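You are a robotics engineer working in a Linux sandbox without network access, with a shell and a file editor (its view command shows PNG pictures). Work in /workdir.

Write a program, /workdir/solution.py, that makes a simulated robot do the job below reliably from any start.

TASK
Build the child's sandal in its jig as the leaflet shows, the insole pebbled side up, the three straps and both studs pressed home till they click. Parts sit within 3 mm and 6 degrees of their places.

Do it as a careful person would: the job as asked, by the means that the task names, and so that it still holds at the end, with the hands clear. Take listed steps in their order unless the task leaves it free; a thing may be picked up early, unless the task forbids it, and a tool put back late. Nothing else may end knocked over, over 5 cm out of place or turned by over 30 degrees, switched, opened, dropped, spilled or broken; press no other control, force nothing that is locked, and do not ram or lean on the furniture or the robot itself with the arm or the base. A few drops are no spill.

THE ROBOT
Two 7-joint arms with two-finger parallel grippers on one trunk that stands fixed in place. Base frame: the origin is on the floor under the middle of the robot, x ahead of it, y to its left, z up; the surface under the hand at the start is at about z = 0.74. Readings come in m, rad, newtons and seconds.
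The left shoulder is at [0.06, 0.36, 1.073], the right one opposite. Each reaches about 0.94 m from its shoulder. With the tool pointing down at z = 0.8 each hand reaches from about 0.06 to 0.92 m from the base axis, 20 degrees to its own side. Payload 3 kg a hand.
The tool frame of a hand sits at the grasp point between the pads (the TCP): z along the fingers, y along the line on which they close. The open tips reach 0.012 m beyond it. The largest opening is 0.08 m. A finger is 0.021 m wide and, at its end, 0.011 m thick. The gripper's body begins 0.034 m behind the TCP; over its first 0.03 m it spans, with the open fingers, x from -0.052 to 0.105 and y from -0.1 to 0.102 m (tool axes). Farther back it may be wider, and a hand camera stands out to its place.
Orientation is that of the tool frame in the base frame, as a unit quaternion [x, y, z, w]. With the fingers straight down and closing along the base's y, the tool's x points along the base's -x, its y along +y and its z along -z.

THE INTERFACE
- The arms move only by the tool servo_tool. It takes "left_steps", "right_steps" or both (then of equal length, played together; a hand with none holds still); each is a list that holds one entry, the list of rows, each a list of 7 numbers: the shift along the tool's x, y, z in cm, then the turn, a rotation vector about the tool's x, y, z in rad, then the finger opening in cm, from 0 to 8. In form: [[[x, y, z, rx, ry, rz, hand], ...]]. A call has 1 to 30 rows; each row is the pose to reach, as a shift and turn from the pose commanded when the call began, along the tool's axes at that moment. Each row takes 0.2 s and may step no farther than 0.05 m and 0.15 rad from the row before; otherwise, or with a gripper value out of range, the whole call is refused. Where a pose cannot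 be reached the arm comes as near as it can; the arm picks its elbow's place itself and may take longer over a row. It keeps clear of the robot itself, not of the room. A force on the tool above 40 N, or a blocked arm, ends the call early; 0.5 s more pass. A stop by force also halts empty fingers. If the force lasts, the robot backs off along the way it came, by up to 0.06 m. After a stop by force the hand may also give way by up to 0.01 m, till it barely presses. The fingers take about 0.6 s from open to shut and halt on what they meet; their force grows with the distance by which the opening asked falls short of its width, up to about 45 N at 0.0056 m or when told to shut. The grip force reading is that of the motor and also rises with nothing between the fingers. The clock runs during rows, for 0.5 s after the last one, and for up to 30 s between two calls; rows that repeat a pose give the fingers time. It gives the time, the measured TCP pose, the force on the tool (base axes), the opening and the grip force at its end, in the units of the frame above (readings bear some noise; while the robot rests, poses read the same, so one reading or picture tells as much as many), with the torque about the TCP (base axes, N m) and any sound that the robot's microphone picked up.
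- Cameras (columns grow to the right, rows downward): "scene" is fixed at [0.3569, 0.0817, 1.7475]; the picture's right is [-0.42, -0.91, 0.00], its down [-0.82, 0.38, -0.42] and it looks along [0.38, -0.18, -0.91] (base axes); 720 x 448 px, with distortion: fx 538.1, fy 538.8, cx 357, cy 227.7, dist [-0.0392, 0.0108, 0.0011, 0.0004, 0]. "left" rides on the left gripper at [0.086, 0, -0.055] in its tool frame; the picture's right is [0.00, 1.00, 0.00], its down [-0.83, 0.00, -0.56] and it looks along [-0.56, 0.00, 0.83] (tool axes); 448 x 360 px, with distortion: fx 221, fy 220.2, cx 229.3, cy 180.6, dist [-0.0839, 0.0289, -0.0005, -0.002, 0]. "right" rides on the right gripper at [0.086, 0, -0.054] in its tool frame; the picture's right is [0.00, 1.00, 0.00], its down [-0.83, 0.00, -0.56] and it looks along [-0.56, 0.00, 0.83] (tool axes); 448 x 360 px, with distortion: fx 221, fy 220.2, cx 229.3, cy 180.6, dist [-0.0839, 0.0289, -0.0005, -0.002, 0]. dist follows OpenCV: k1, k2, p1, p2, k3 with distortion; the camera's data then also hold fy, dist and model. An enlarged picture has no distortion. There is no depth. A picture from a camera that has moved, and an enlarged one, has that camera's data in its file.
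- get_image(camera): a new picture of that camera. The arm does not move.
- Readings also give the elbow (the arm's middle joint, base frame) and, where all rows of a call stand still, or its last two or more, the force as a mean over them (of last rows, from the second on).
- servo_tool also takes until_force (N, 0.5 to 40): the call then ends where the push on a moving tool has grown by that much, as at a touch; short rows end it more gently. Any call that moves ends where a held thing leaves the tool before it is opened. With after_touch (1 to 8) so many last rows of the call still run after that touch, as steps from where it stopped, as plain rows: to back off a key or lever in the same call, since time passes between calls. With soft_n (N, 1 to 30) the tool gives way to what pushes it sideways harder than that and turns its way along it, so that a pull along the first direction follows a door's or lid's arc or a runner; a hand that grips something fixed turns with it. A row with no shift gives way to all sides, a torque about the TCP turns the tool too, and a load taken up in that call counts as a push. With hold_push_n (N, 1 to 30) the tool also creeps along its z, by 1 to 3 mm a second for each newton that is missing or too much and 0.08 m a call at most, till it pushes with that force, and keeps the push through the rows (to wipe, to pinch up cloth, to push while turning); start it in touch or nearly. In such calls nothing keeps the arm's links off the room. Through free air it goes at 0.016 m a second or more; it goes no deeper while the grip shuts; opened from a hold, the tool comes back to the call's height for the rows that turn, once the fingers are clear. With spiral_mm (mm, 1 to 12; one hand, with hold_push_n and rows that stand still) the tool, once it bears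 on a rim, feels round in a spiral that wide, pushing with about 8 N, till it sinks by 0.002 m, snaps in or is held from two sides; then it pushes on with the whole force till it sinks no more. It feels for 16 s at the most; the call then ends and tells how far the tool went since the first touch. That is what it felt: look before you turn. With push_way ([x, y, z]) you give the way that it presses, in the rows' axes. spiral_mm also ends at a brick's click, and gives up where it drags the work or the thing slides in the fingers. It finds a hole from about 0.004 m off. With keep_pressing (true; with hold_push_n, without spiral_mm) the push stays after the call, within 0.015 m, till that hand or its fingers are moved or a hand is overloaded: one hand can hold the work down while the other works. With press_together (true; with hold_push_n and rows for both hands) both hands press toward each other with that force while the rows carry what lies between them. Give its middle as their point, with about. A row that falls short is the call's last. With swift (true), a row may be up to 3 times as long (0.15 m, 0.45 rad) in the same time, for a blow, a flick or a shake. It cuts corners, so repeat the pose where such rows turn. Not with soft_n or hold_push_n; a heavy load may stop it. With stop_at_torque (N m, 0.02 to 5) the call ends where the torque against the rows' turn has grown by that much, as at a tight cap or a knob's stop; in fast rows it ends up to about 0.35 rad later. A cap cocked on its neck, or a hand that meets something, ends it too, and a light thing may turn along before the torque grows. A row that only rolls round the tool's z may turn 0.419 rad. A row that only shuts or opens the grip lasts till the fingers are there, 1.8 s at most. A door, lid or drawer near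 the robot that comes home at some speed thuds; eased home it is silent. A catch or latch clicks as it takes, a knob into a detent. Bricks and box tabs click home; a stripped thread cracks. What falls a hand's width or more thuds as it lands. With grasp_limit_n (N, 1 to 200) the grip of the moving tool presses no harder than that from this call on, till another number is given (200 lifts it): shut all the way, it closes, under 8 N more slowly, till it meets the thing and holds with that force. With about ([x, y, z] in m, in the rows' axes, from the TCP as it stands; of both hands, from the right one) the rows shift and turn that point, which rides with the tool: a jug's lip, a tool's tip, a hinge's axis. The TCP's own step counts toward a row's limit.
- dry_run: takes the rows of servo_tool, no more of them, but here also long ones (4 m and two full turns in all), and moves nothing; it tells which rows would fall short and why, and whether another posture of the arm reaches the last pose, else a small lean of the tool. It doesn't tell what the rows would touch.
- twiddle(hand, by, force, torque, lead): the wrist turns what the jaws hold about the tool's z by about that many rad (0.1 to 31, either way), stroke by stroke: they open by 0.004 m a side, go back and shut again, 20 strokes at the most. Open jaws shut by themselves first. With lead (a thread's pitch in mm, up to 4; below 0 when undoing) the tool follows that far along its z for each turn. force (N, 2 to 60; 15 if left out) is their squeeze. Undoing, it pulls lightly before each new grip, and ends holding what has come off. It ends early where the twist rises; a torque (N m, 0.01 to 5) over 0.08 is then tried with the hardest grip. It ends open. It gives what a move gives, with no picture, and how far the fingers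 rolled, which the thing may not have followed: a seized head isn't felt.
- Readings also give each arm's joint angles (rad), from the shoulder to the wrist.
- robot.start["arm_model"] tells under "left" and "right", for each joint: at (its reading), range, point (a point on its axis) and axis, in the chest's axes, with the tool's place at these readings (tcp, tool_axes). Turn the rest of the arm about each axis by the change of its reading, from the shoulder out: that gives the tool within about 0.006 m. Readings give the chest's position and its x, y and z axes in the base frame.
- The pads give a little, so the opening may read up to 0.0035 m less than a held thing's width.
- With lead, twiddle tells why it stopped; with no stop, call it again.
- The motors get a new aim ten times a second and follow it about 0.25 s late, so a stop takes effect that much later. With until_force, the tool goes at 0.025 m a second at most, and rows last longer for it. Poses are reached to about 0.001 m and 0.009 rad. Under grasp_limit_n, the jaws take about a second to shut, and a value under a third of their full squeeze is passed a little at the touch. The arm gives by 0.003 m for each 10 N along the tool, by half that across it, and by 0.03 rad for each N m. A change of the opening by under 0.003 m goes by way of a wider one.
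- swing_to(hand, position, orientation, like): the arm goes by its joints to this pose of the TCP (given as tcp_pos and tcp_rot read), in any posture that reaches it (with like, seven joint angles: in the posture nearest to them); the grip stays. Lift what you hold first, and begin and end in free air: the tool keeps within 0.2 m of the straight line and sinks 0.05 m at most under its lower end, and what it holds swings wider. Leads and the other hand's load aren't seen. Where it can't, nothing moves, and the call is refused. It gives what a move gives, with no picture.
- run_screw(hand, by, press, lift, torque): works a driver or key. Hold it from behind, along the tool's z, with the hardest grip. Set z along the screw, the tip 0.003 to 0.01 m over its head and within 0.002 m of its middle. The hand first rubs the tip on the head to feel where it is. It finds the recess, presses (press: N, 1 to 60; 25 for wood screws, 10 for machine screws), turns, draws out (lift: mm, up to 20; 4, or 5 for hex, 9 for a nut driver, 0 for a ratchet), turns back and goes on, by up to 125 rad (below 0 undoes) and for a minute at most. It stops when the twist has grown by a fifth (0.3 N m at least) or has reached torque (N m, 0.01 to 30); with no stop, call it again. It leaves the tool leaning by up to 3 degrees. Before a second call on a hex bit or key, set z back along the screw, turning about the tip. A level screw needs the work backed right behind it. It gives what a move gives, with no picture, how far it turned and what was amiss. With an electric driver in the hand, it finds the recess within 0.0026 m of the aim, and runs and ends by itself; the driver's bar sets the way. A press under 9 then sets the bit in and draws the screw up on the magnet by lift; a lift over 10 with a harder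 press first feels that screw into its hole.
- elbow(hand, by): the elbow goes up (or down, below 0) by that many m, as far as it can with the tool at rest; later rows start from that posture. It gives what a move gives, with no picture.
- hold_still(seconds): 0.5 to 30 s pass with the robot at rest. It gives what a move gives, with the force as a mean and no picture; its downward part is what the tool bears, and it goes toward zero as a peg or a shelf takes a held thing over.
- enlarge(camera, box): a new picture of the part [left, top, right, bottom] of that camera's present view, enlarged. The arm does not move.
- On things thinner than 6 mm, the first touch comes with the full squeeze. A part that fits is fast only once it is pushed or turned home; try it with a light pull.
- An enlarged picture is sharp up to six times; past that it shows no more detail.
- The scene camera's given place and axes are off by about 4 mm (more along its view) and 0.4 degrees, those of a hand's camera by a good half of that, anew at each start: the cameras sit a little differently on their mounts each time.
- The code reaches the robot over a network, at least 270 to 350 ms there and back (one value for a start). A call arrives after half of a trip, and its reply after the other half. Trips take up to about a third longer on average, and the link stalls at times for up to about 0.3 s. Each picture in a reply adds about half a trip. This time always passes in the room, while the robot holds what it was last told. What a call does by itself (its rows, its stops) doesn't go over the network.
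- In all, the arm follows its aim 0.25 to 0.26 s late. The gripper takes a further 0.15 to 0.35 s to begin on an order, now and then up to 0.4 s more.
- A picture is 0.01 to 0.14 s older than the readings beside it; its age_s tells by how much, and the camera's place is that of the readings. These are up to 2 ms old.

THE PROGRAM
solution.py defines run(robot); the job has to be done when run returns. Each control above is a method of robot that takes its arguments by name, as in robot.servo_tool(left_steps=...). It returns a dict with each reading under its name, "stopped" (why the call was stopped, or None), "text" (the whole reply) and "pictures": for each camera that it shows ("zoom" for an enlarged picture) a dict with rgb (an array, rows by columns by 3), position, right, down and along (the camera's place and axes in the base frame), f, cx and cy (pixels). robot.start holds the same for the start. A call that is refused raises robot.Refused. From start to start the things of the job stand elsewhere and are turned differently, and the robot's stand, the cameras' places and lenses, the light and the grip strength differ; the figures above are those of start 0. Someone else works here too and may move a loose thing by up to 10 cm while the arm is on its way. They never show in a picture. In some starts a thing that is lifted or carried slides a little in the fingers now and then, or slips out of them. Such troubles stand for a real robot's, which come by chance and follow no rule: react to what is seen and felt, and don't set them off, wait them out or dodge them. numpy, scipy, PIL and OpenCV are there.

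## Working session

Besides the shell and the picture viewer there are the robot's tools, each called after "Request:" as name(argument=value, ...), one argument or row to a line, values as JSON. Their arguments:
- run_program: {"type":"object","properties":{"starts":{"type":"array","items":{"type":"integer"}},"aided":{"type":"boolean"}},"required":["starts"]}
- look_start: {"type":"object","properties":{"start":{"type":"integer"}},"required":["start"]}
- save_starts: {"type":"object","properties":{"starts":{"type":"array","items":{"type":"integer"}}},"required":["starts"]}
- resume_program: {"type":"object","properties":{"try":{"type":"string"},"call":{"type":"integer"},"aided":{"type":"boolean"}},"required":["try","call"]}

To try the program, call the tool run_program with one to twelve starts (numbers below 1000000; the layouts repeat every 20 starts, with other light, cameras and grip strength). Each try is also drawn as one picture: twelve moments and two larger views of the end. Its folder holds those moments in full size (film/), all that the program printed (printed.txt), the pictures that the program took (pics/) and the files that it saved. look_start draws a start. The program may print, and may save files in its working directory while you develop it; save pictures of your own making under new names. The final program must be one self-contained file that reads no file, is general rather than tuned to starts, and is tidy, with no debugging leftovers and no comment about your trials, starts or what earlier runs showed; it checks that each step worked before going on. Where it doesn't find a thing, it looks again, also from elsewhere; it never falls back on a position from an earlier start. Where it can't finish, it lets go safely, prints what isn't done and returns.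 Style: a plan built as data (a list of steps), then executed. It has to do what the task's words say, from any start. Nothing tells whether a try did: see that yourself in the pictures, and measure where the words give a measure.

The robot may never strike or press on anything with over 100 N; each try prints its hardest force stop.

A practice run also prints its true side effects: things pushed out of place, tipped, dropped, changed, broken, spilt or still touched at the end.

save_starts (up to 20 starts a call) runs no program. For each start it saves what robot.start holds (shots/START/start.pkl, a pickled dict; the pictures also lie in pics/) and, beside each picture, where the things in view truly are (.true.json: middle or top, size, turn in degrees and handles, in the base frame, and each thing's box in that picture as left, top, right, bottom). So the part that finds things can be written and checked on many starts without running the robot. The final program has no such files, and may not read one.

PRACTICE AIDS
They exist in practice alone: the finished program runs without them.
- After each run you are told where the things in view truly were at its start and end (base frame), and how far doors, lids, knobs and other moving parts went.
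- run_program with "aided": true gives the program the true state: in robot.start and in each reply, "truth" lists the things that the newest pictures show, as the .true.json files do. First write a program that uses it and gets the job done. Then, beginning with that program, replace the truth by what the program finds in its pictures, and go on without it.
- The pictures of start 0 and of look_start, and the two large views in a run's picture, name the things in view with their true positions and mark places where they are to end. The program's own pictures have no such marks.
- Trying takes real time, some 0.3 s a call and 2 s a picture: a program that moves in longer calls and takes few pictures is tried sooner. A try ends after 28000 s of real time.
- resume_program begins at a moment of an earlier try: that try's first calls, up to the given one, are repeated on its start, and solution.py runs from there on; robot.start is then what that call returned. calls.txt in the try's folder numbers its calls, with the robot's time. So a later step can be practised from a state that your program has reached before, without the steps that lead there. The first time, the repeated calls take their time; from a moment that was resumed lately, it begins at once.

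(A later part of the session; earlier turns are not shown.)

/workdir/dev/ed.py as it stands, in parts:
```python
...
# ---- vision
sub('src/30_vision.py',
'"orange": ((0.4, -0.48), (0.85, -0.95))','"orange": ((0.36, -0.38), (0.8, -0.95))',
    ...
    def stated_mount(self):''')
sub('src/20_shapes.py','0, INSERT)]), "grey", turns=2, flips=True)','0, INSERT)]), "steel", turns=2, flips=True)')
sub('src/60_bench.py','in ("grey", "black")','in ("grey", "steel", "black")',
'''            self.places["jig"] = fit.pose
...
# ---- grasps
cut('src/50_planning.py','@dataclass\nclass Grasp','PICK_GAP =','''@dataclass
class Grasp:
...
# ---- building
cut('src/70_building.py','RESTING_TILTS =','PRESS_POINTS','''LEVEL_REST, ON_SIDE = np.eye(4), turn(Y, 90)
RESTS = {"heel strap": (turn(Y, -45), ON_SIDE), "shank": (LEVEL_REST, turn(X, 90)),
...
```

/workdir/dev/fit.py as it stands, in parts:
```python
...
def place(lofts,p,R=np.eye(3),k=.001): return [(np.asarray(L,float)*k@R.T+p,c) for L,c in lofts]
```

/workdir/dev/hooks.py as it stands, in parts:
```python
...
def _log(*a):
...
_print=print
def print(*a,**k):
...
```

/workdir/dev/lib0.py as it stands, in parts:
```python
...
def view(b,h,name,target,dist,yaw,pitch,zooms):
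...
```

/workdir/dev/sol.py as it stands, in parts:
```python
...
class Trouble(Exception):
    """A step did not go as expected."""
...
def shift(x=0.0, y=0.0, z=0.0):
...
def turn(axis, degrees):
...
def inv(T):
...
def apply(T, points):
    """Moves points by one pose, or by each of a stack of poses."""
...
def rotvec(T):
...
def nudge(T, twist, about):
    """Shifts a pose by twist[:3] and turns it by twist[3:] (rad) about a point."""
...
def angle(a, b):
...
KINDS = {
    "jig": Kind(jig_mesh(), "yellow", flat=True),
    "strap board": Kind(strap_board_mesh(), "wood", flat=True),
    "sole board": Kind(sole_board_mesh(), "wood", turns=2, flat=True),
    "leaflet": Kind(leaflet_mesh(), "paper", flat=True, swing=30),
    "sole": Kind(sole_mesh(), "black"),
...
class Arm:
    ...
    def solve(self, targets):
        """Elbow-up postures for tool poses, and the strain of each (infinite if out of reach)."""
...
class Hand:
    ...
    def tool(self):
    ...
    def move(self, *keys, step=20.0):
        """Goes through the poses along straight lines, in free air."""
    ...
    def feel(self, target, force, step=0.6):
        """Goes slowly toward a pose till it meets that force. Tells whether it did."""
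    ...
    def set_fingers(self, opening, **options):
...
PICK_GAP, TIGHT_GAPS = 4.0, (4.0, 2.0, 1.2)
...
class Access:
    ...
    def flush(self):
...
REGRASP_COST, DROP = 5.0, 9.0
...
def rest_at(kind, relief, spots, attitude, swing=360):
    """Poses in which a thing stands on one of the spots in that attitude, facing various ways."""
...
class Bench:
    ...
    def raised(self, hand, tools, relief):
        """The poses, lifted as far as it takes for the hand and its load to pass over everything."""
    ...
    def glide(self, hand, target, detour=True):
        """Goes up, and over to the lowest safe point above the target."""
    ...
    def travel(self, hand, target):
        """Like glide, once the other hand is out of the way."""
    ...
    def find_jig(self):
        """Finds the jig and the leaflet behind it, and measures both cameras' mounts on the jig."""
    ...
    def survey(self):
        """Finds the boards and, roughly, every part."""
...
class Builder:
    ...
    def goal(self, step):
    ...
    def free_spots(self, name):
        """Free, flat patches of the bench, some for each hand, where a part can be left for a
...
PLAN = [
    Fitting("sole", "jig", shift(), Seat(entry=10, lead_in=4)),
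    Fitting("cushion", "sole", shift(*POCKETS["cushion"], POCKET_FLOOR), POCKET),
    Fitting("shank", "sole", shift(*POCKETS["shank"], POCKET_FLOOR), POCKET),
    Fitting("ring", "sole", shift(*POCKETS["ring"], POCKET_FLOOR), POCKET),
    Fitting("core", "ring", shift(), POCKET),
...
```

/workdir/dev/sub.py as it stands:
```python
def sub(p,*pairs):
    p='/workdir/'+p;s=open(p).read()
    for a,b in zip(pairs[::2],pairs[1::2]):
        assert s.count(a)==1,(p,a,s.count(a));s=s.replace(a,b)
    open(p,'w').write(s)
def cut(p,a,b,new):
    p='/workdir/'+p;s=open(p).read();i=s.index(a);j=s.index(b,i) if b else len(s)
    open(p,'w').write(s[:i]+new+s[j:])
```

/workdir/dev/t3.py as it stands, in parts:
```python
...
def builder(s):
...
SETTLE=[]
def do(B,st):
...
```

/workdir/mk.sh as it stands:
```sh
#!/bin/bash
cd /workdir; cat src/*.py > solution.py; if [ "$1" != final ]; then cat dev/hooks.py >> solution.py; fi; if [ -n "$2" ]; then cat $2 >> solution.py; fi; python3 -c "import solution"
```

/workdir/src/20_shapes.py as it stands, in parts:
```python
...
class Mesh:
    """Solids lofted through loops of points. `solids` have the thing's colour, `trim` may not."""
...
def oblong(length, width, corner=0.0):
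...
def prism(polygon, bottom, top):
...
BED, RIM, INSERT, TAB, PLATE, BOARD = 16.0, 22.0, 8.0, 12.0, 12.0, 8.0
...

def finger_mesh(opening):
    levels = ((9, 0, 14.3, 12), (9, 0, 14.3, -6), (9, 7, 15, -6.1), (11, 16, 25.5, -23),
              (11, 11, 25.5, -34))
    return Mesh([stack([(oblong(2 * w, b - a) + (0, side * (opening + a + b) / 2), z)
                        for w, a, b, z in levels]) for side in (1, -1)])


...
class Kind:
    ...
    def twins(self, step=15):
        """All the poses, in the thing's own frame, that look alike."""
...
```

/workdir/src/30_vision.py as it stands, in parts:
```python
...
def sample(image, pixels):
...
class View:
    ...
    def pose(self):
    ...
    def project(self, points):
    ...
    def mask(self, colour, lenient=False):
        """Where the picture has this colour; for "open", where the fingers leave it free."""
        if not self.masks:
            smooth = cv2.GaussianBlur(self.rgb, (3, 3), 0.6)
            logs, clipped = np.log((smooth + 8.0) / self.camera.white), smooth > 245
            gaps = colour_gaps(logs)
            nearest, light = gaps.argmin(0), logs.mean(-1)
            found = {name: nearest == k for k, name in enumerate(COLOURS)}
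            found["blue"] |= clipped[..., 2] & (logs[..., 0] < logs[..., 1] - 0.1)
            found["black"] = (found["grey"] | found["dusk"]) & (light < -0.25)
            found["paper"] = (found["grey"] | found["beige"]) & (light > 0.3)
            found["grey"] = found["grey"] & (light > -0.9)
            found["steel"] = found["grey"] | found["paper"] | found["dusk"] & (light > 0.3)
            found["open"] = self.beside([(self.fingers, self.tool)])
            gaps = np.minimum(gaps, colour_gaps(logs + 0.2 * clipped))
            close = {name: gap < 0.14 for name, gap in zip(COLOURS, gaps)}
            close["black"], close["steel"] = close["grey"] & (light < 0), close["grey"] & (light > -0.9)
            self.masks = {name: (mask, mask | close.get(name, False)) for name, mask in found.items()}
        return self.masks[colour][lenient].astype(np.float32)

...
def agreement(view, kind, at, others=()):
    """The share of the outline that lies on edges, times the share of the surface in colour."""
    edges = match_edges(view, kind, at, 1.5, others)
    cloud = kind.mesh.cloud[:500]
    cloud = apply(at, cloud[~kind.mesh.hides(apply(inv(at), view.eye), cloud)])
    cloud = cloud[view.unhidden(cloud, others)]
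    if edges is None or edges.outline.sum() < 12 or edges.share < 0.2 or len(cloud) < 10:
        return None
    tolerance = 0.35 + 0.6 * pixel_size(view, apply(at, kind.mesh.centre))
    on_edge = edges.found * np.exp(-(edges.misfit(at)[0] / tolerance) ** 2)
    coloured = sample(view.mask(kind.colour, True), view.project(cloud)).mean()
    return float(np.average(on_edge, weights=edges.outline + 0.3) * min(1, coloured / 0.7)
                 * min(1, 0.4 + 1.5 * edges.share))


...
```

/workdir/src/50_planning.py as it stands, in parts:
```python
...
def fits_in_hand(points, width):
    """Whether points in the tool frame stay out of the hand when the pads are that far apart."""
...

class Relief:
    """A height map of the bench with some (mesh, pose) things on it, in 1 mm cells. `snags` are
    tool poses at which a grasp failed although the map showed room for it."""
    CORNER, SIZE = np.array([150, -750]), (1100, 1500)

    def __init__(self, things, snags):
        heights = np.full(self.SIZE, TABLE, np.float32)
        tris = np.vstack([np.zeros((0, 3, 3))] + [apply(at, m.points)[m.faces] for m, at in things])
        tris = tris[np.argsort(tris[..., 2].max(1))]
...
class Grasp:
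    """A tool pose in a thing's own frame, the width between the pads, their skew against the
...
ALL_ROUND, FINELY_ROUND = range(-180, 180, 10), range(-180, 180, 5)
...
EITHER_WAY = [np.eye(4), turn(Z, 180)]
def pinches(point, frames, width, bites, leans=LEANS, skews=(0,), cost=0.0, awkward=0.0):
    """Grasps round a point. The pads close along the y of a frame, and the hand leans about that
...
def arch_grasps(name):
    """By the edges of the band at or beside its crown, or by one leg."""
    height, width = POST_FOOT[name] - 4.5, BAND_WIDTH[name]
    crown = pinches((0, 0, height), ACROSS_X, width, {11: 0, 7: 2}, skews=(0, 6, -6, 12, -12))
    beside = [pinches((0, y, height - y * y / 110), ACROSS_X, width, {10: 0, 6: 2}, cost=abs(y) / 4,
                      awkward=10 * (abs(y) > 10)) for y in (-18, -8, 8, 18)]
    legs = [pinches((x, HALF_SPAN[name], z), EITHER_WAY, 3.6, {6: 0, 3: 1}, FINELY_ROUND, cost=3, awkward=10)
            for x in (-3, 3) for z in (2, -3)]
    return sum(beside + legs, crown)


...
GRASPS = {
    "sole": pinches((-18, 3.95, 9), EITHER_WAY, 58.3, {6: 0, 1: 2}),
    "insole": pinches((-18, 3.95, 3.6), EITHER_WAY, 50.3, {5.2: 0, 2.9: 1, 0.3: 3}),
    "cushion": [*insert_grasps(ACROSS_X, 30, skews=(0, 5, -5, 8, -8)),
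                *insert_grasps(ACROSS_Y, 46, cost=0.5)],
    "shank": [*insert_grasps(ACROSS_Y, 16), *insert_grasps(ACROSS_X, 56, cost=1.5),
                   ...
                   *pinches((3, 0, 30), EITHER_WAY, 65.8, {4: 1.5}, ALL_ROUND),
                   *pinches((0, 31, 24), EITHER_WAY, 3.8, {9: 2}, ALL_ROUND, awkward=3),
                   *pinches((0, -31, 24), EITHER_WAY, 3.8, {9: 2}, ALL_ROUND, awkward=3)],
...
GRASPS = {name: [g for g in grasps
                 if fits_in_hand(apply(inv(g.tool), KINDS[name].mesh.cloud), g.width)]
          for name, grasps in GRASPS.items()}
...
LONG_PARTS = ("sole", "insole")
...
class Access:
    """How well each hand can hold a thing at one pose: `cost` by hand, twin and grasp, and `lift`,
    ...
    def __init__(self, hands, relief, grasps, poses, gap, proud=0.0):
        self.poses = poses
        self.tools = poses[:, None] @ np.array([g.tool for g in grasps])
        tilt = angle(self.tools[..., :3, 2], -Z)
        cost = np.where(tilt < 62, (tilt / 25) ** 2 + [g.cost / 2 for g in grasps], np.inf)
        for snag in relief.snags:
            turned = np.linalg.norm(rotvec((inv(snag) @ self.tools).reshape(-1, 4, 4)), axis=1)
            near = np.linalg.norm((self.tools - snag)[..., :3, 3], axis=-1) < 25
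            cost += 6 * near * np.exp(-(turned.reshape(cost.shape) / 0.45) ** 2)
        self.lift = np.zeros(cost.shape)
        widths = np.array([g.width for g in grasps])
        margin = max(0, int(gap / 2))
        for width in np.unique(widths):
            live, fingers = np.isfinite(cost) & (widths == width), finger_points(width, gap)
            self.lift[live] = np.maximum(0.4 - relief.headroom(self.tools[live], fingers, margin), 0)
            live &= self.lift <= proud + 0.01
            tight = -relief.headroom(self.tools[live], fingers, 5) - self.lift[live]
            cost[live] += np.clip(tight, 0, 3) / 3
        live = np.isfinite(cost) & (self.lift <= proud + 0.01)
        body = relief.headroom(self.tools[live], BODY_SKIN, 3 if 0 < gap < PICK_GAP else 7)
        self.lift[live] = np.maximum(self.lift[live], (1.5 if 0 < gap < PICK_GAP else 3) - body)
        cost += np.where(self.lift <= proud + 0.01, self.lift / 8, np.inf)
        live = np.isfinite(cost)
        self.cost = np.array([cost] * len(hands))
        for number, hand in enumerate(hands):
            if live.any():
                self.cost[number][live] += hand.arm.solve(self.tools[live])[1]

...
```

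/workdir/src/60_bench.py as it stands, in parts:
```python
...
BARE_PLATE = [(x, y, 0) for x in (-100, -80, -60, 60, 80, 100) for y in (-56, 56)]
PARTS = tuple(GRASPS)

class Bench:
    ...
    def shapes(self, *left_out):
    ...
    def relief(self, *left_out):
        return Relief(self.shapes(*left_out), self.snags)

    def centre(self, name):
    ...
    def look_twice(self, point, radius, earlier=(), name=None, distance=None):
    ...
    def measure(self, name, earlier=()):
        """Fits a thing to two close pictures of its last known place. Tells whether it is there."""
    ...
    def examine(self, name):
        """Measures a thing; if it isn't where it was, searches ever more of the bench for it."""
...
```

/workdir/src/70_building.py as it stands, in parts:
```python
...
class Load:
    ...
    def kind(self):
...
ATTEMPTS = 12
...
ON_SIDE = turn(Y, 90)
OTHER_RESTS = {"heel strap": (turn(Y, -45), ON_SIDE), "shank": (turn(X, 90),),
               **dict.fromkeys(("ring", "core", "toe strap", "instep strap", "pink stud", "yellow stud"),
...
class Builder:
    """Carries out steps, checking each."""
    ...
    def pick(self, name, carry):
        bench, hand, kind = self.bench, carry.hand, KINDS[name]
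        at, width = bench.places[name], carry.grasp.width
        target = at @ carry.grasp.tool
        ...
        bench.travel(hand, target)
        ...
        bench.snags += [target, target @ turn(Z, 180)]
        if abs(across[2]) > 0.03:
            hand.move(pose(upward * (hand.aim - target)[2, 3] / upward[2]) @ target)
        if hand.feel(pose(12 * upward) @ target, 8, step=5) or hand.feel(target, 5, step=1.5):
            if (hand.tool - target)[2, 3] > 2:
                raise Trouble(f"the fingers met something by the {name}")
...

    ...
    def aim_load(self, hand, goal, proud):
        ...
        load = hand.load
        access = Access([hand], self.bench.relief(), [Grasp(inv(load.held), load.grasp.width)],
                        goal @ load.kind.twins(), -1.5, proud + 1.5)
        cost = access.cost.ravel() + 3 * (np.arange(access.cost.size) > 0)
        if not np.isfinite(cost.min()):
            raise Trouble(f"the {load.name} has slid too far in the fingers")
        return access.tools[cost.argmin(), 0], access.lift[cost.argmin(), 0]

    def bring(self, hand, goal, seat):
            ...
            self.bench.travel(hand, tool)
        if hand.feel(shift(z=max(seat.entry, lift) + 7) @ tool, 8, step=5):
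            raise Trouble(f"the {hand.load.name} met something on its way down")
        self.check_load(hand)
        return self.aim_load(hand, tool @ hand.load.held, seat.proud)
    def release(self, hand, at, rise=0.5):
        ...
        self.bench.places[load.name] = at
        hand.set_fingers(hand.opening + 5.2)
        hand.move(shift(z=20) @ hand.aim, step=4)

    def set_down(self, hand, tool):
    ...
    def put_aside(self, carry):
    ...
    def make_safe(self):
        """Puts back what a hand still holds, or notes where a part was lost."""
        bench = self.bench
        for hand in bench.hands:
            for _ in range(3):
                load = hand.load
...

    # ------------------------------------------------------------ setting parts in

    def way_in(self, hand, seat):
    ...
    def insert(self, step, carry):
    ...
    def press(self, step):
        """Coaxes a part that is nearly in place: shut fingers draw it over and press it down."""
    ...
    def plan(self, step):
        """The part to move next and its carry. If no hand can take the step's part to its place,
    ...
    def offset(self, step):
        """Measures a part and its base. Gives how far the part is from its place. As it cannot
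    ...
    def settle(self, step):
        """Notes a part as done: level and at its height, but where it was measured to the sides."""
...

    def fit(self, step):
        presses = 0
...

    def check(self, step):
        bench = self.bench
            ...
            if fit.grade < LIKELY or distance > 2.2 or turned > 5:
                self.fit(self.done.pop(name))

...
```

```bash
cd /workdir/dev && cp -r ../src /workdir/dev/src_bak_023 && python3 - <<'E'
from sub import *
# shine
sub('src/30_vision.py','''            found["open"] = self.beside''','''            found["shine"] = light > 0.15
            found["open"] = self.beside''',
'''    """The share of the outline that lies on edges, times the share of the surface in colour."""''',
'''    """The share of the outline that lies on edges, times the share of the surface in colour.
    Level steel also has to shine, which tells the shank from its empty pocket."""''',
'''    coloured = sample(view.mask(kind.colour, True), view.project(cloud)).mean()
''','''    coloured = sample(view.mask(kind.colour, True), view.project(cloud)).mean()
    if kind.colour == "steel" and abs(at[2, 2]) > 0.95:
        coloured = min(coloured, 3 * sample(view.mask("shine"), view.project(cloud)).mean())
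''')
# way out, more pinches
sub('src/50_planning.py','''class Relief:''','''def way_out(kind, at, tool, width, upward=Z):
    """The move that takes open fingers clear of a part: upward, or backward if they would catch."""
    cloud = apply(inv(tool) @ at, kind.mesh.cloud)
    if all(fits_in_hand(cloud - rise * upward @ tool[:3, :3], width) for rise in range(3, 40, 3)):
        return pose(12 * upward)
    return pose(-25 * tool[:3, 2])


class Relief:''',
'''            for x in (-3, 3) for z in (2, -3)]''','''            for x in (-3, 3) for z in (6, 2, -3)]''',
'''                   *pinches((0, 31, 24), EITHER_WAY''','''                   *pinches((0, 0, 6), EITHER_WAY, 65.8, {8: 2}, ALL_ROUND, awkward=10),
                   *pinches((-7, 0, 26), EITHER_WAY, 65.8, {5: 2}, ALL_ROUND, awkward=3),
                   *pinches((0, 31, 24), EITHER_WAY''',
'''        cost = np.where(tilt < 62, (tilt''','''        cost = np.where(tilt < (62 if gap >= 0 else 72), (tilt''',
'''        live = np.isfinite(cost)
        self.cost = np.array([cost] * len(hands))''','''        live = self.clear = np.isfinite(cost)
        self.cost = np.array([cost] * len(hands))''')
sub('src/20_shapes.py','''def finger_mesh(opening):''','''def clutter_mesh():
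    """Stands for whatever lies on the tables on either side, as seen from the jig."""
    return Mesh([prism(oblong(700, 400) + (0, y), 0, 45 - PLATE) for y in (-715, 765)])


def finger_mesh(opening):''')
sub('src/60_bench.py','''        return Relief(self.shapes(*left_out), self.snags)''','''        clutter = [(CLUTTER, self.places["jig"])] if "jig" in self.places else []
        return Relief(self.shapes(*left_out) + clutter, self.snags)''',
'''PARTS = tuple(GRASPS)''','''PARTS, CLUTTER = tuple(GRASPS), clutter_mesh()''')
sub('src/70_building.py',
'''        if abs(across[2]) > 0.03:
            hand.move(pose(upward * (hand.aim - target)[2, 3] / upward[2]) @ target)
        if hand.feel(pose(12 * upward) @ target, 8, step=5) or hand.feel(target, 5, step=1.5):
''','''        near = way_out(kind, at, target, width + 2 * carry.gap, upward) @ target
        above = pose(upward * (hand.aim - near)[2, 3] / upward[2]) @ near
        if np.linalg.norm((above - hand.aim)[:3, 3]) > 2:
            hand.move(above)
        if hand.feel(near, 8, step=5) or hand.feel(target, 5, step=1.5):
''','''            if (hand.tool - target)[2, 3] > 2:''','''            if np.linalg.norm((hand.tool - target)[:3, 3]) > 2.5:''',
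'''        access = Access([hand], self.bench.relief(), [Grasp(inv(load.held), load.grasp.width)],
                        goal @ load.kind.twins(), -1.5, proud + 1.5)
        cost = access.cost.ravel() + 3 * (np.arange(access.cost.size) > 0)
''','''        access = Access([hand], self.bench.relief(), [Grasp(inv(load.held), load.grasp.width)],
                        goal @ load.kind.twins(), -1.5, proud + 3)
        cost = access.cost.ravel()
        if access.clear[0, 0] and np.linalg.norm(rotvec(access.tools[0, 0] @ inv(hand.aim))) < 0.2:
            cost[0] = -10 if access.lift[0, 0] < proud + 1.5 else 10
''',
'''        hand.set_fingers(hand.opening + 5.2)
        hand.move(shift(z=20) @ hand.aim, step=4)''','''        hand.set_fingers(hand.opening + 5.2)
        clear = way_out(load.kind, hand.aim @ load.held, hand.aim, load.grasp.width + 2) @ hand.aim
        hand.move(clear, shift(z=8) @ clear, step=4)''',
'''    # ------------------------------------------------------------ setting parts in
''','''    def recover(self, step):
        """After a trouble: empties the hands and measures the other loose parts again."""
        self.make_safe()
        for name in PARTS:
            if name not in (step.part, *self.done):
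                try:
                    self.bench.examine(name)
                except Trouble as trouble:
                    print(f"For now, {trouble}.")

    def follow_jig(self):
        """Tells whether the jig has shifted, and if so moves all that is built along with it."""
        places, name = self.bench.places, "sole" if "sole" in self.done else "jig"
        before = places[name]
        self.bench.measure(name)
        at, places[name] = places[name], before
        twist = np.r_[(at - before)[:2, 3], 0, rotvec(at @ inv(before)) * Z]
        if np.linalg.norm(twist * (1, 1, 0, 0, 0, 70)) < 1.3:
            return False
        for part in ("jig", *self.done):
            places[part] = nudge(places[part], twist, before[:3, 3])
        return True

    # ------------------------------------------------------------ setting parts in
''')
cut('src/70_building.py','    def fit(self, step):','    def check(self, step):','''    def fit(self, step, covered=False):
        """Works on a part till it is measured in its place. One that has clicked or is covered by
        others is only pressed, as lifting it would lift the sandal."""
        presses = 0
        for attempt in range(ATTEMPTS):
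            try:
                distance, turned = self.offset(step)
                fast = self.clicks[step.part] or not step.seat.clicks or presses > 1
                if distance < min(2 + presses / 5, 2.5) and turned < 4 and fast:
                    self.settle(step)
                    return
                if attempt and self.follow_jig():
                    continue
                stuck = covered or self.clicks[step.part]
                if distance < step.seat.entry + 1.5 and turned < 30 and (presses < 2 or stuck):
                    presses += 1
                    self.press(step)
                    continue
                name, carry = self.plan(step)
                self.pick(name, carry)
                presses = self.clicks[step.part] = 0
                if carry.final:
                    self.insert(step, carry)
                else:
                    self.put_aside(carry)
            except Trouble as trouble:
                print(f"{step.part}: {trouble}; looking again.")
                self.recover(step)
        raise Trouble(f"the {step.part} would not go in")

''')
sub('src/70_building.py','''                self.fit(self.done.pop(name))''','''                self.fit(self.done.pop(name), covered=name in LONG_PARTS)''',
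'''        bench = self.bench
        views = bench.look_twice(bench.centre("sole")''','''        bench = self.bench
        self.follow_jig()
        views = bench.look_twice(bench.centre("sole")''',
'''        if hand.feel(shift(z=max(seat.entry, lift) + 7) @ tool, 8, step=5):
''','''        if hand.feel(shift(z=max(seat.entry, lift) + 7) @ tool, 8, step=5):
            self.bench.snags.append(tool)
''')
E
cat t3.py mc.py | head -90
```

```text
from load import *
def world(s):
    T=truth(s);W={}
    for n,k in KINDS.items():
        t=T.get(NAMES.get(n,'sandal leaflet' if n=='leaflet' else n))
        if not t: continue
        m=k.mesh;c=(m.points.min(0)+m.points.max(0))/2
        R=turn(Z,t['yaw']+90)@(turn(Y,-t['tilt']) if n=='heel strap' else np.eye(4))
        W[n]=pose(1000*np.array(t['centre']))@R@pose(-c)
        if not t['tilt'] and n not in('heel strap',):
            z=apply(W[n],m.points)[:,2].min();sup=min((740,748,756,758),key=lambda v:abs(v-z));W[n]=shift(z=sup-z)@W[n]
    return W
def builder(s):
    d=pickle.load(open(f'/workdir/shots/{s}/start.pkl','rb'));B=Builder(types.SimpleNamespace(start=d));B.bench.places=world(s);B.bench.examine=lambda n:None;B.bench.first_seen={n:B.bench.centre(n) for n in LONG_PARTS}
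    return B
SETTLE=[]
def do(B,st):
    out=[];b=B.bench
    for _ in range(5):
        t=time.time()
        try: n,c=B.plan(st)
        except Trouble: out.append('!!FAIL');break
        g=c.grasp;low=apply(g.tool,finger_points(g.width,0))[:,2].min()
        out.append(f"{'' if n==st.part else n+':'}{c.hand.side[0]}w{g.width:.0f} {angle((b.places[n]@g.tool)[:3,2],-Z):.0f}/{angle((c.goal@g.tool)[:3,2],-Z):.0f} z{low:.0f}"+('' if c.final else f' STAGE t{angle(c.goal[:3,2],Z):.0f} g{c.gap} s{g.slack}')+(f' {time.time()-t:.0f}s' if time.time()-t>4 else ''))
        b.places[n]=c.goal
        if not c.final and SETTLE: b.places[n]=SETTLE[0](n,c.goal,b.relief(n),np.random.default_rng(0))
        if c.final: break
    else: out.append('!!FAIL loop')
    b.places[st.part]=B.goal(st);B.done[st.part]=st
    return st.part[:5]+' '+','.join(out)
if __name__=='__main__':
  print({n:len(g) for n,g in GRASPS.items()})
  for s in map(int,sys.argv[1:]):
    B=builder(s);r=[do(B,st) for st in PLAN if isinstance(st,Fitting)]
    print(s,' | '.join(x for x in r if s==2 or ' 0/0' not in x or ',' in x),flush=True)
"""Monte Carlo of drops: makes drops.pkl"""
from t3 import *
def settle(name,at,rel,rng):
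    m=KINDS[name].mesh;P=np.vstack([m.points,m.cloud[:500]])-m.cloud.mean(0);H=rel.maps[0]
    def height(R,xy):
        p=P@R.T;c=(p[:,:2]+xy-rel.CORNER+.5).astype(int);return (H[c[:,0],c[:,1]]-p[:,2]).max()
    R=at[:3,:3];xy=apply(at,m.cloud.mean(0))[:2];h=height(R,xy)
    for k in range(1500):
        s=rng.choice([.3,1,3])*(1 if k<1200 else .3)
        w=rng.normal(size=3)*s*.04*(1,1,.3);R2=Rotation.from_rotvec(w).as_matrix()@R;xy2=xy+rng.normal(size=2)*s*.6
        h2=height(R2,xy2)
        if h2<h-.02*np.linalg.norm(xy2-xy): R,xy,h=R2,xy2,h2
    return pose(np.r_[xy,h],R)@pose(-m.cloud.mean(0))
if __name__=='__main__':
  rng=np.random.default_rng(1);out=[]
  for s in range(20):
    B=builder(s);b=B.bench
    for st in PLAN:
        if not isinstance(st,Fitting): continue
        n=st.part;rel=b.relief(n);src=b.places[n];goal=B.goal(st);c=KINDS[n].mesh.centre
        for k in range(3 if n in('core','pink stud','yellow stud','shank','ring') else 2):
            t=rng.random();p=(1-t)*apply(src,c)+t*apply(goal,c)+rng.normal(size=3)*12
            tum=Rotation.from_rotvec(rng.normal(size=3)*(.1 if n in('sole','insole') else rng.choice([.2,.8]))).as_matrix()
            at=pose(p,tum@(src if t<.5 else goal)[:3,:3])@pose(-c)
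            out.append((s,n,{**b.places,n:settle(n,at,rel,rng)},list(B.done)))
        b.places[n]=goal;B.done[n]=st
  pickle.dump(out,open('drops.pkl','wb'))
```

```bash
cd /workdir/dev && export OMP_NUM_THREADS=1 OPENBLAS_NUM_THREADS=1 && cat mc2.py; (python3 t3.py 0 1 2 3 4 5 6 7 8 9 > /tmp/a.txt &  python3 t3.py 10 11 12 13 14 15 16 17 18 19 > /tmp/b.txt; wait); cat /tmp/a.txt /tmp/b.txt | cut -c1-260
```

```text
from mc import *
SETTLE.append(settle)
D=pickle.load(open('drops.pkl','rb'));part=int(sys.argv[1]);Bs={};S={st.part:st for st in PLAN if isinstance(st,Fitting)};res={}
only=pickle.load(open(sys.argv[2]+'.pkl','rb')) if len(sys.argv)>2 else None
for i,(s,n,pl,done) in enumerate(D):
    if only is not None and i not in only or (i if only is None else only.index(i))%2!=part: continue
    B=Bs.setdefault(s,None) or builder(s);Bs[s]=B;B.bench.places=dict(pl);B.done={k:S[k] for k in done}
    t=time.time();r=do(B,S[n]);res[i]=r
    if 'FAIL' in r or only:
        j=pl['jig'];print(i,s,r,np.round(apply(inv(j)@pl[n],KINDS[n].mesh.centre)),'t%.0f'%angle(pl[n][:3,2],Z),'%.0fs'%(time.time()-t),flush=True)
pickle.dump(res,open(f'res{part}.pkl','wb'))
{'sole': 26, 'insole': 47, 'cushion': 342, 'shank': 136, 'ring': 59, 'core': 59, 'toe strap': 1255, 'instep strap': 1319, 'heel strap': 256, 'pink stud': 289, 'yellow stud': 289}
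0 cushi instep strap:rw25 15/15 z31 STAGE t0 g4.0 s5 9s,rw30 30/30 z-2 | shank rw16 10/10 z-0 | toe s lw21 21/21 z14 | inste rw24 20/20 z33 | heel  rw66 35/10 z14 | pink  rw19 35/35 z1 8s | yello rw22 10/10 z1
1 sole lw58 10/10 z2 | heel  rw66 35/10 z14 | yello rw22 15/15 z1
2 sole lw58 0/0 z3 | cushi rw30 0/0 z-2 | shank rw56 0/0 z-2 | ring rw31 0/0 z-2 | core rw17 0/0 z1 | insol lw50 0/0 z-2 | toe s lw21 0/0 z18 | inste rw24 0/0 z34 | heel  lw66 0/0 z15 | pink  rw19 0/0 z1 | yello rw22 0/0 z1
3 shank rw16 10/10 z-0 | inste rw24 30/30 z33 | heel  rw66 25/20 z14
4 toe s rw21 30/30 z17 | heel  lw66 1/0 z15
5 toe s rw21 50/50 z21 6s | inste rw24 10/10 z33 | heel  lw66 18/20 z14 | yello lw22 10/10 z1
6 heel  rw66 35/10 z14 | yello lw22 15/15 z1
7 cushi rw30 11/11 z-1 | shank rw16 10/10 z-0 | heel  rw66 25/20 z14 | yello rw22 15/15 z1
8 heel  rw4 5/5 z15 STAGE t45 g4.0 s0.0,rw66 25/20 z14
9 shank rw16 10/10 z-0 | toe s rw21 6/6 z15 | heel  rw4 12/20 z14
{'sole': 26, 'insole': 47, 'cushion': 342, 'shank': 136, 'ring': 59, 'core': 59, 'toe strap': 1255, 'instep strap': 1319, 'heel strap': 256, 'pink stud': 289, 'yellow stud': 289}
10 cushi rw30 10/10 z-0 | toe s rw21 16/16 z10 8s | inste rw24 10/10 z33 | heel  lw66 12/20 z14 | pink  rw19 10/10 z1 | yello lw22 15/15 z1
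11 cushi rw30 20/20 z-1 | toe s rw21 20/20 z17 | inste rw24 10/10 z33 | heel  lw66 42/10 z14 | pink  rw19 15/15 z1
12 heel  rw66 35/10 z14 | yello rw22 10/10 z1
13 toe s rw21 20/20 z17 | heel  rw66 25/20 z14
14 heel  lw66 23/20 z14
15 toe s rw21 10/10 z17 | heel  rw66 25/20 z14 | yello rw22 5/5 z2
16 cushi rw30 20/20 z-1 | inste rw24 10/10 z33 | heel  lw66 25/20 z14 | pink  rw19 25/25 z1 | yello rw22 15/15 z1
17 sole lw58 10/10 z7 | cushi rw30 10/10 z-0 | toe s rw21 50/50 z18 8s | pink  rw19 10/10 z1 | yello rw22 15/15 z1
18 sole lw58 10/10 z2 | cushi rw30 20/20 z-1 | insol lw50 10/10 z-0 | toe s rw21 21/21 z14 | inste rw24 10/10 z33 | heel  rw4 20/10 z14 | pink  rw19 15/15 z1 | yello rw22 15/15 z1
19 heel  rw66 1/10 z14 | pink  lw19 15/15 z1 | yello rw22 5/5 z3
```

```bash
cd /workdir/dev && export OMP_NUM_THREADS=1 OPENBLAS_NUM_THREADS=1 && cat > mc3.py <<'E'
from mc import *
SETTLE.append(settle)
part=int(sys.argv[1]);names=sys.argv[2].split(',')
for s in range(part,20,2):
    B=builder(s);b=B.bench
    for st in PLAN:
        if not isinstance(st,Fitting): continue
        n=st.part;rng=np.random.default_rng(s*100+len(n));rel=b.relief(n);src=b.places[n];goal=B.goal(st);c=KINDS[n].mesh.centre
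        if any(n.startswith(x) for x in names):
            t=rng.random();p=(1-t)*apply(src,c)+t*apply(goal,c)+rng.normal(size=3)*12
            at=settle(n,pose(p,Rotation.random(random_state=rng).as_matrix())@pose(-c),rel,rng)
            keep=dict(b.places);b.places[n]=at;t0=time.time()
            r=do(B,st);b.places=keep
            print(s,np.round(apply(inv(keep['jig'])@at,c)),'up',np.round(at[2,:3],2),r,'%.0fs'%(time.time()-t0),flush=True)
        b.places[n]=goal;B.done[n]=st
E
(timeout 560 python3 mc3.py 0 heel > /tmp/a.txt &  timeout 560 python3 mc3.py 1 heel > /tmp/b.txt; wait); cat /tmp/a.txt /tmp/b.txt | cut -c1-280
```

```text
0 [-102.  -30.   40.] up [-0.92 -0.39 -0.05] heel  rw17 21/55 z9 STAGE t23 g4.0 s5 11s,rw66 35/10 z14 11s
2 [-87. -38.  39.] up [-0.93  0.37 -0.  ] heel  lw17 21/56 z11 STAGE t20 g4.0 s5 8s,lw18 15/55 z10 STAGE t20 g4.0 s5 8s,lw66 35/10 z14 16s
4 [-89. -77.  10.] up [ 0.7  -0.06  0.72] heel  lw66 34/10 z14 0s
6 [  12. -274.    8.] up [0.71 0.   0.7 ] heel  rw66 25/20 z14 0s
8 [ 153. -158.    3.] up [ 0.72 -0.13  0.68] heel  rw66 15/15 z-2 STAGE t45 g4.0 s0.0,rw66 35/10 z14 3s
10 [ -25. -180.   14.] up [ 0.53 -0.    0.85] heel  lw66 22/10 z14 0s
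12 [-114. -266.   25.] up [-1.  0.  0.] heel  rw66 30/40 z13 STAGE t20 g4.0 s5 11s,rw66 35/10 z14 12s
14 [-126. -101.   18.] up [-0.25  0.13 -0.96] heel  lw66 9/9 z-34 STAGE t164 g4.0 s0.0 9s,lw66 29/6 z-14 STAGE t134 g4.0 s0.0 6s,lw66 29/6 z-14 STAGE t134 g4.0 s0.0 6s,lw66 29/6 z-14 STAGE t134 g4.0 s0.0 6s,lw66 29/6 z-14 STAGE t134 g4.0 s0.0 6s,!!FAIL loop 32s
16 [ -63. -187.   20.] up [-0.18 -0.   -0.98] heel  rw66 1/1 z-34 STAGE t169 g4.0 s0.0 8s,rw66 1/1 z-34 STAGE t169 g4.0 s0.0 8s,rw66 1/1 z-34 STAGE t169 g4.0 s0.0 7s,rw66 1/1 z-34 STAGE t169 g4.0 s0.0 7s,rw66 1/1 z-34 STAGE t169 g4.0 s0.0 7s,!!FAIL loop 38s
18 [-85.  -1.  46.] up [-0.98  0.21  0.  ] heel  rw17 21/57 z10 STAGE t20 g4.0 s5 5s,rw66 35/10 z14 5s
1 [-79.  -4.  24.] up [0.64 0.37 0.67] heel  lw66 32/20 z14 0s
3 [-57. -82.  27.] up [-1.    0.06 -0.  ] heel  lw17 21/43 z9 STAGE t35 g4.0 s5,lw17 21/44 z9 STAGE t35 g4.0 s5,lw66 5/5 z15 STAGE t45 g4.0 s0.0,lw66 25/20 z14 8s
5 [ -59. -156.    8.] up [ 0.71 -0.    0.7 ] heel  lw66 25/20 z14 0s
7 [   7. -178.   32.] up [-0.97  0.23  0.  ] heel  rw17 15/55 z10 STAGE t20 g4.0 s5 4s,rw66 35/10 z14 4s
9 [-110.  -85.   27.] up [-1.    0.06  0.  ] heel  rw17 21/43 z9 STAGE t35 g4.0 s5,rw66 15/55 z12 STAGE t20 g4.0 s5 9s,rw66 35/10 z14 12s
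11 [-70. -74.  27.] up [-1.    0.06  0.  ] heel  lw17 15/55 z11 STAGE t20 g4.0 s5 4s,lw66 35/10 z14 4s
13 [  30. -309.   29.] up [-0.99  0.12 -0.  ] heel  rw66 60/30 z19 4s
15 [  57. -143.    8.] up [ 0.72 -0.03  0.69] heel  rw66 4/5 z15 STAGE t45 g4.0 s0.0,rw66 25/20 z14 4s
17 [-84. -30.  22.] up [0.39 0.   0.92] heel  lw66 13/10 z14 0s
19 [-123.  -92.   20.] up [-0.34 -0.13 -0.93] heel  lw66 21/21 z-14 STAGE t159 g4.0 s0.0 13s,lw66 29/6 z-14 STAGE t134 g4.0 s0.0 10s,lw66 1/1 z-34 STAGE t169 g4.0 s0.0 9s,lw66 1/1 z-34 STAGE t169 g4.0 s0.0 9s,lw66 1/1 z-34 STAGE t169 g4.0 s0.0 9s,!!FAIL loop 52s
```

```bash
cd /workdir/dev && export OMP_NUM_THREADS=1 OPENBLAS_NUM_THREADS=1 && cat > t8.py <<'E'
from t3 import *
B=builder(16);b=B.bench;n='heel strap';k=KINDS[n];rel=b.relief(n);sp=B.free_spots(n);print(np.round(sp))
G=GRASPS[n]
def d(g):
    z=g.tool[:3,2];cam=g.tool[:3,0]
    return (round(np.degrees(np.arctan2(-z[0],-z[2]))),'+' if g.tool[1,1]>0 else '-',int(g.width),tuple(np.round(apply(g.tool,(0,0,12))[[0,2]]).astype(int).tolist()))
sets={}
for a in (170,105,90,20,0,-45):
    rests=rest_at(k,rel,sp,turn(Y,a))
    A=[Access(b.hands,rel,G,r[None],PICK_GAP,DROP) for r in rests]
    best=np.min([x.best.min(0) for x in A],0);fl=np.min([x.flush.min(0) for x in A],0)
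    sets[a]=(best,fl)
    print(a,'put',sorted({d(g)[:2] for g,c in zip(G,best) if np.isfinite(c)})[::1][:3],sorted({d(g)[:2] for g,c in zip(G,best) if np.isfinite(c)})[-3:],'pick',sorted({d(g)[:2] for g,c in zip(G,fl) if np.isfinite(c)})[:3],sorted({d(g)[:2] for g,c in zip(G,fl) if np.isfinite(c)})[-3:])
for a,c in ((170,90),(170,105),(90,20),(90,0)):
    print(a,c,[(d(g),round(x,1)) for g,x in zip(G,sets[a][1]+sets[c][0]) if np.isfinite(x)][:8])
E
python3 t8.py
```

```text
[[ 593. -355.  740.]
 [ 593.  505.  740.]
 [ 723.  495.  740.]
 [ 723. -365.  740.]]
170 put [(-180, '+'), (-180, '-'), (-170, '+')] [(160, '-'), (170, '+'), (170, '-')] pick [(-180, '+'), (-180, '-'), (-170, '+')] [(160, '-'), (170, '+'), (170, '-')]
105 put [(-160, '-'), (-150, '-'), (-140, '+')] [(-110, '-'), (-100, '+'), (-100, '-')] pick [(-150, '-'), (-140, '-'), (-130, '+')] [(-110, '-'), (-100, '+'), (-100, '-')]
90 put [(-150, '-'), (-140, '-'), (-130, '-')] [(-100, '-'), (-40, '+'), (-30, '+')] pick [(-140, '-'), (-130, '-'), (-120, '+')] [(-120, '-'), (-110, '+'), (-110, '-')]
20 put [(-40, '+'), (-40, '-'), (-30, '+')] [(30, '+'), (30, '-'), (40, '+')] pick [(-40, '+'), (-40, '-'), (-30, '+')] [(20, '-'), (30, '+'), (40, '+')]
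0 put [(-40, '+'), (-40, '-'), (-30, '+')] [(50, '+'), (50, '-'), (60, '+')] pick [(-40, '+'), (-40, '-'), (-30, '+')] [(40, '-'), (50, '+'), (60, '+')]
-45 put [(-10, '-'), (0, '+'), (0, '-')] [(90, '+'), (90, '-'), (100, '+')] pick [(-10, '-'), (0, '-'), (10, '+')] [(80, '-'), (90, '+'), (100, '+')]
170 90 [((-120, '+', 65, (10, 25)), np.float64(6.0)), ((-140, '-', 65, (9, 28)), np.float64(6.2)), ((-120, '+', 65, (9, 28)), np.float64(7.4)), ((-140, '-', 65, (9, 30)), np.float64(7.7)), ((-120, '+', 65, (9, 6)), np.float64(7.9)), ((-110, '+', 65, (9, 5)), np.float64(8.7)), ((-130, '-', 65, (9, 8)), np.float64(7.7)), ((-140, '-', 65, (9, 9)), np.float64(8.2))]
170 105 [((-130, '+', 65, (10, 26)), np.float64(3.7)), ((-120, '+', 65, (10, 25)), np.float64(4.4)), ((-140, '-', 65, (9, 28)), np.float64(3.7)), ((-130, '+', 65, (9, 29)), np.float64(5.2)), ((-120, '+', 65, (9, 28)), np.float64(5.9)), ((-140, '-', 65, (9, 30)), np.float64(5.3)), ((-140, '+', 65, (9, 9)), np.float64(6.2)), ((-130, '+', 65, (9, 8)), np.float64(5.6))]
90 20 []
90 0 []
```

```bash
cd /workdir/dev && export OMP_NUM_THREADS=1 OPENBLAS_NUM_THREADS=1 && python3 - <<'E'
from sub import *
sub('src/50_planning.py','''                   *pinches((0, 0, 6), EITHER_WAY, 65.8, {8: 2}, ALL_ROUND, awkward=10),
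                   *pinches((-7, 0, 26), EITHER_WAY, 65.8, {5: 2}, ALL_ROUND, awkward=3),
''','''                   *pinches((-12, 0, 29), EITHER_WAY, 65.8, {5: 2}, ALL_ROUND, awkward=3),
''')
sub('src/70_building.py','"heel strap": (turn(Y, -45), ON_SIDE)','"heel strap": (turn(Y, -45), turn(Y, 20), ON_SIDE)')
E
python3 t8.py | tail -2; (timeout 500 python3 mc3.py 0 heel > /tmp/a.txt &  timeout 500 python3 mc3.py 1 heel > /tmp/b.txt; wait); cat /tmp/a.txt /tmp/b.txt | cut -c1-240 | grep STAGE
```

```text
90 20 [((-40, '+', 65, (-5, 28)), np.float64(6.6))]
90 0 [((-40, '+', 65, (-5, 28)), np.float64(8.6))]
0 [-102.  -30.   40.] up [-0.92 -0.39 -0.05] heel  rw66 56/20 z22 STAGE t20 g4.0 s0.0 4s,rw66 35/10 z25 5s
2 [-87. -38.  39.] up [-0.93  0.37 -0.  ] heel  lw66 22/0 z18 STAGE t90 g4.0 s0.0 5s,lw66 50/20 z22 STAGE t20 g4.0 s0.0 5s,lw66 25/20 z14 10s
8 [ 153. -158.    3.] up [ 0.72 -0.13  0.68] heel  rw4 24/25 z17 STAGE t45 g4.0 s0.0,rw66 35/10 z14 4s
12 [-114. -266.   25.] up [-1.  0.  0.] heel  rw66 50/20 z22 STAGE t20 g4.0 s0.0 5s,rw66 25/20 z25 5s
14 [-126. -101.   18.] up [-0.25  0.13 -0.96] heel  lw66 9/9 z-15 STAGE t164 g4.0 s0.0 10s,lw66 49/30 z-5 STAGE t90 g4.0 s0.0,lw66 50/20 z22 STAGE t20 g4.0 s0.0,lw66 25/20 z14 17s
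16 [ -63. -187.   20.] up [-0.18 -0.   -0.98] heel  rw67 0/0 z-34 STAGE t169 g4.0 s5 4s,rw66 9/9 z-15 STAGE t169 g4.0 s0.0 8s,rw66 29/6 z-14 STAGE t134 g4.0 s0.0 9s,rw4 49/30 z-8 STAGE t90 g4.0 s0.0 4s,rw66 50/20 z22 STAGE t20 g4.0 s0.0 4s,
18 [-85.  -1.  46.] up [-0.98  0.21  0.  ] heel  lw66 12/0 z18 STAGE t90 g4.0 s0.0,lw66 50/20 z22 STAGE t20 g4.0 s0.0,lw66 35/10 z14 6s
3 [-57. -82.  27.] up [-1.    0.06 -0.  ] heel  lw17 21/43 z9 STAGE t35 g4.0 s5,lw66 0/0 z18 STAGE t90 g4.0 s0.0,lw66 50/20 z22 STAGE t20 g4.0 s0.0,lw66 25/20 z14 9s
7 [   7. -178.   32.] up [-0.97  0.23  0.  ] heel  lw66 32/30 z-5 STAGE t90 g4.0 s0.0 4s,lw66 50/20 z22 STAGE t20 g4.0 s0.0 5s,lw66 25/20 z14 9s
9 [-110.  -85.   27.] up [-1.    0.06  0.  ] heel  rw66 4/0 z18 STAGE t90 g4.0 s0.0,rw66 50/20 z22 STAGE t20 g4.0 s0.0,rw66 25/20 z25 7s
11 [-70. -74.  27.] up [-1.    0.06  0.  ] heel  lw17 15/55 z11 STAGE t20 g4.0 s5 4s,lw66 35/10 z14 4s
13 [  30. -309.   29.] up [-0.99  0.12 -0.  ] heel  rw66 51/20 z22 STAGE t20 g4.0 s0.0 5s,rw66 35/10 z14 5s
19 [-123.  -92.   20.] up [-0.34 -0.13 -0.93] heel  lw66 40/30 z-8 STAGE t90 g4.0 s0.0 4s,lw66 50/20 z22 STAGE t20 g4.0 s0.0,lw66 25/20 z14 8s
```

```bash
cd /workdir/dev && python3 - <<'E'
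from sub import *
sub('src/50_planning.py','''*pinches((-12, 0, 29), EITHER_WAY, 65.8, {5: 2}, ALL_ROUND, awkward=3)''','''*pinches((-12, 0, 29), EITHER_WAY, 65.8, {5: 2}, ALL_ROUND, awkward=10)''')
sub('src/70_building.py','"heel strap": (turn(Y, -45), turn(Y, 20), ON_SIDE)','"heel strap": [turn(Y, a) for a in (-45, 20, 90, 170)]')
E
cat > x_side.py <<'E'

def _topple(builder,step,rng):
    bench=builder.bench
    for _ in range(4):
        try:
            bench.examine(step.part);name,carry=builder.plan(step);builder.pick(name,carry)
            if name!=step.part: builder.put_aside(carry);continue
            hand=carry.hand;kind=KINDS[name];src=hand.load.source;goal=builder.goal(step)
            for k in range(200):
                t=rng.uniform(.1,.7);p=(1-t)*src[:3,3]+t*goal[:3,3]+rng.normal(size=3)*15;p[2]=800
                a=rng.choice([-1,1])*rng.uniform(40,60) if name!='heel strap' else rng.uniform(45,100)
                at=pose(p)@turn(Z,rng.uniform(0,360))@turn(Y,a)@pose(-kind.mesh.centre);tool=at@inv(hand.load.held)
                if angle(tool[:3,2],-Z)<75 and np.isfinite(hand.arm.solve(bench.raised(hand,tool[None],bench.relief()))[1][0]): break
            bench.travel(hand,tool);hand.set_fingers(hand.opening+12);_log('TOPPLED',name,a,hand.tool[:3,3]);hand.move(hand.aim@shift(z=-30));hand.set_fingers(0)
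            builder.recover(step);return
        except Trouble as t:
            _log('topple trouble',t);builder.recover(step)
def _run(robot):
    rng=np.random.default_rng(int(1e4*abs(robot.start['left_tcp_pos'][0]))+SEED)
    builder=Builder(robot);bench=builder.bench;bench.find_jig();bench.survey()
    builder.recover=lambda step:builder.make_safe()
    for step in PLAN:
        if isinstance(step,Fitting) and (step.part=='sole' or 'strap' in step.part):
            try:
                if step.part!='sole': _topple(builder,step,rng)
                builder.fit(step)
            except (Trouble,RuntimeError) as t:
                _log('GAVE UP',step.part,t);_ST['p']=[];builder.make_safe()
    for hand in bench.active: bench.glide(hand,hand.park)
    _print('done:',list(builder.done))
SEED=0
E
cd .. && ./mk.sh dev dev/x_side.py
```

```text
(no output)
```

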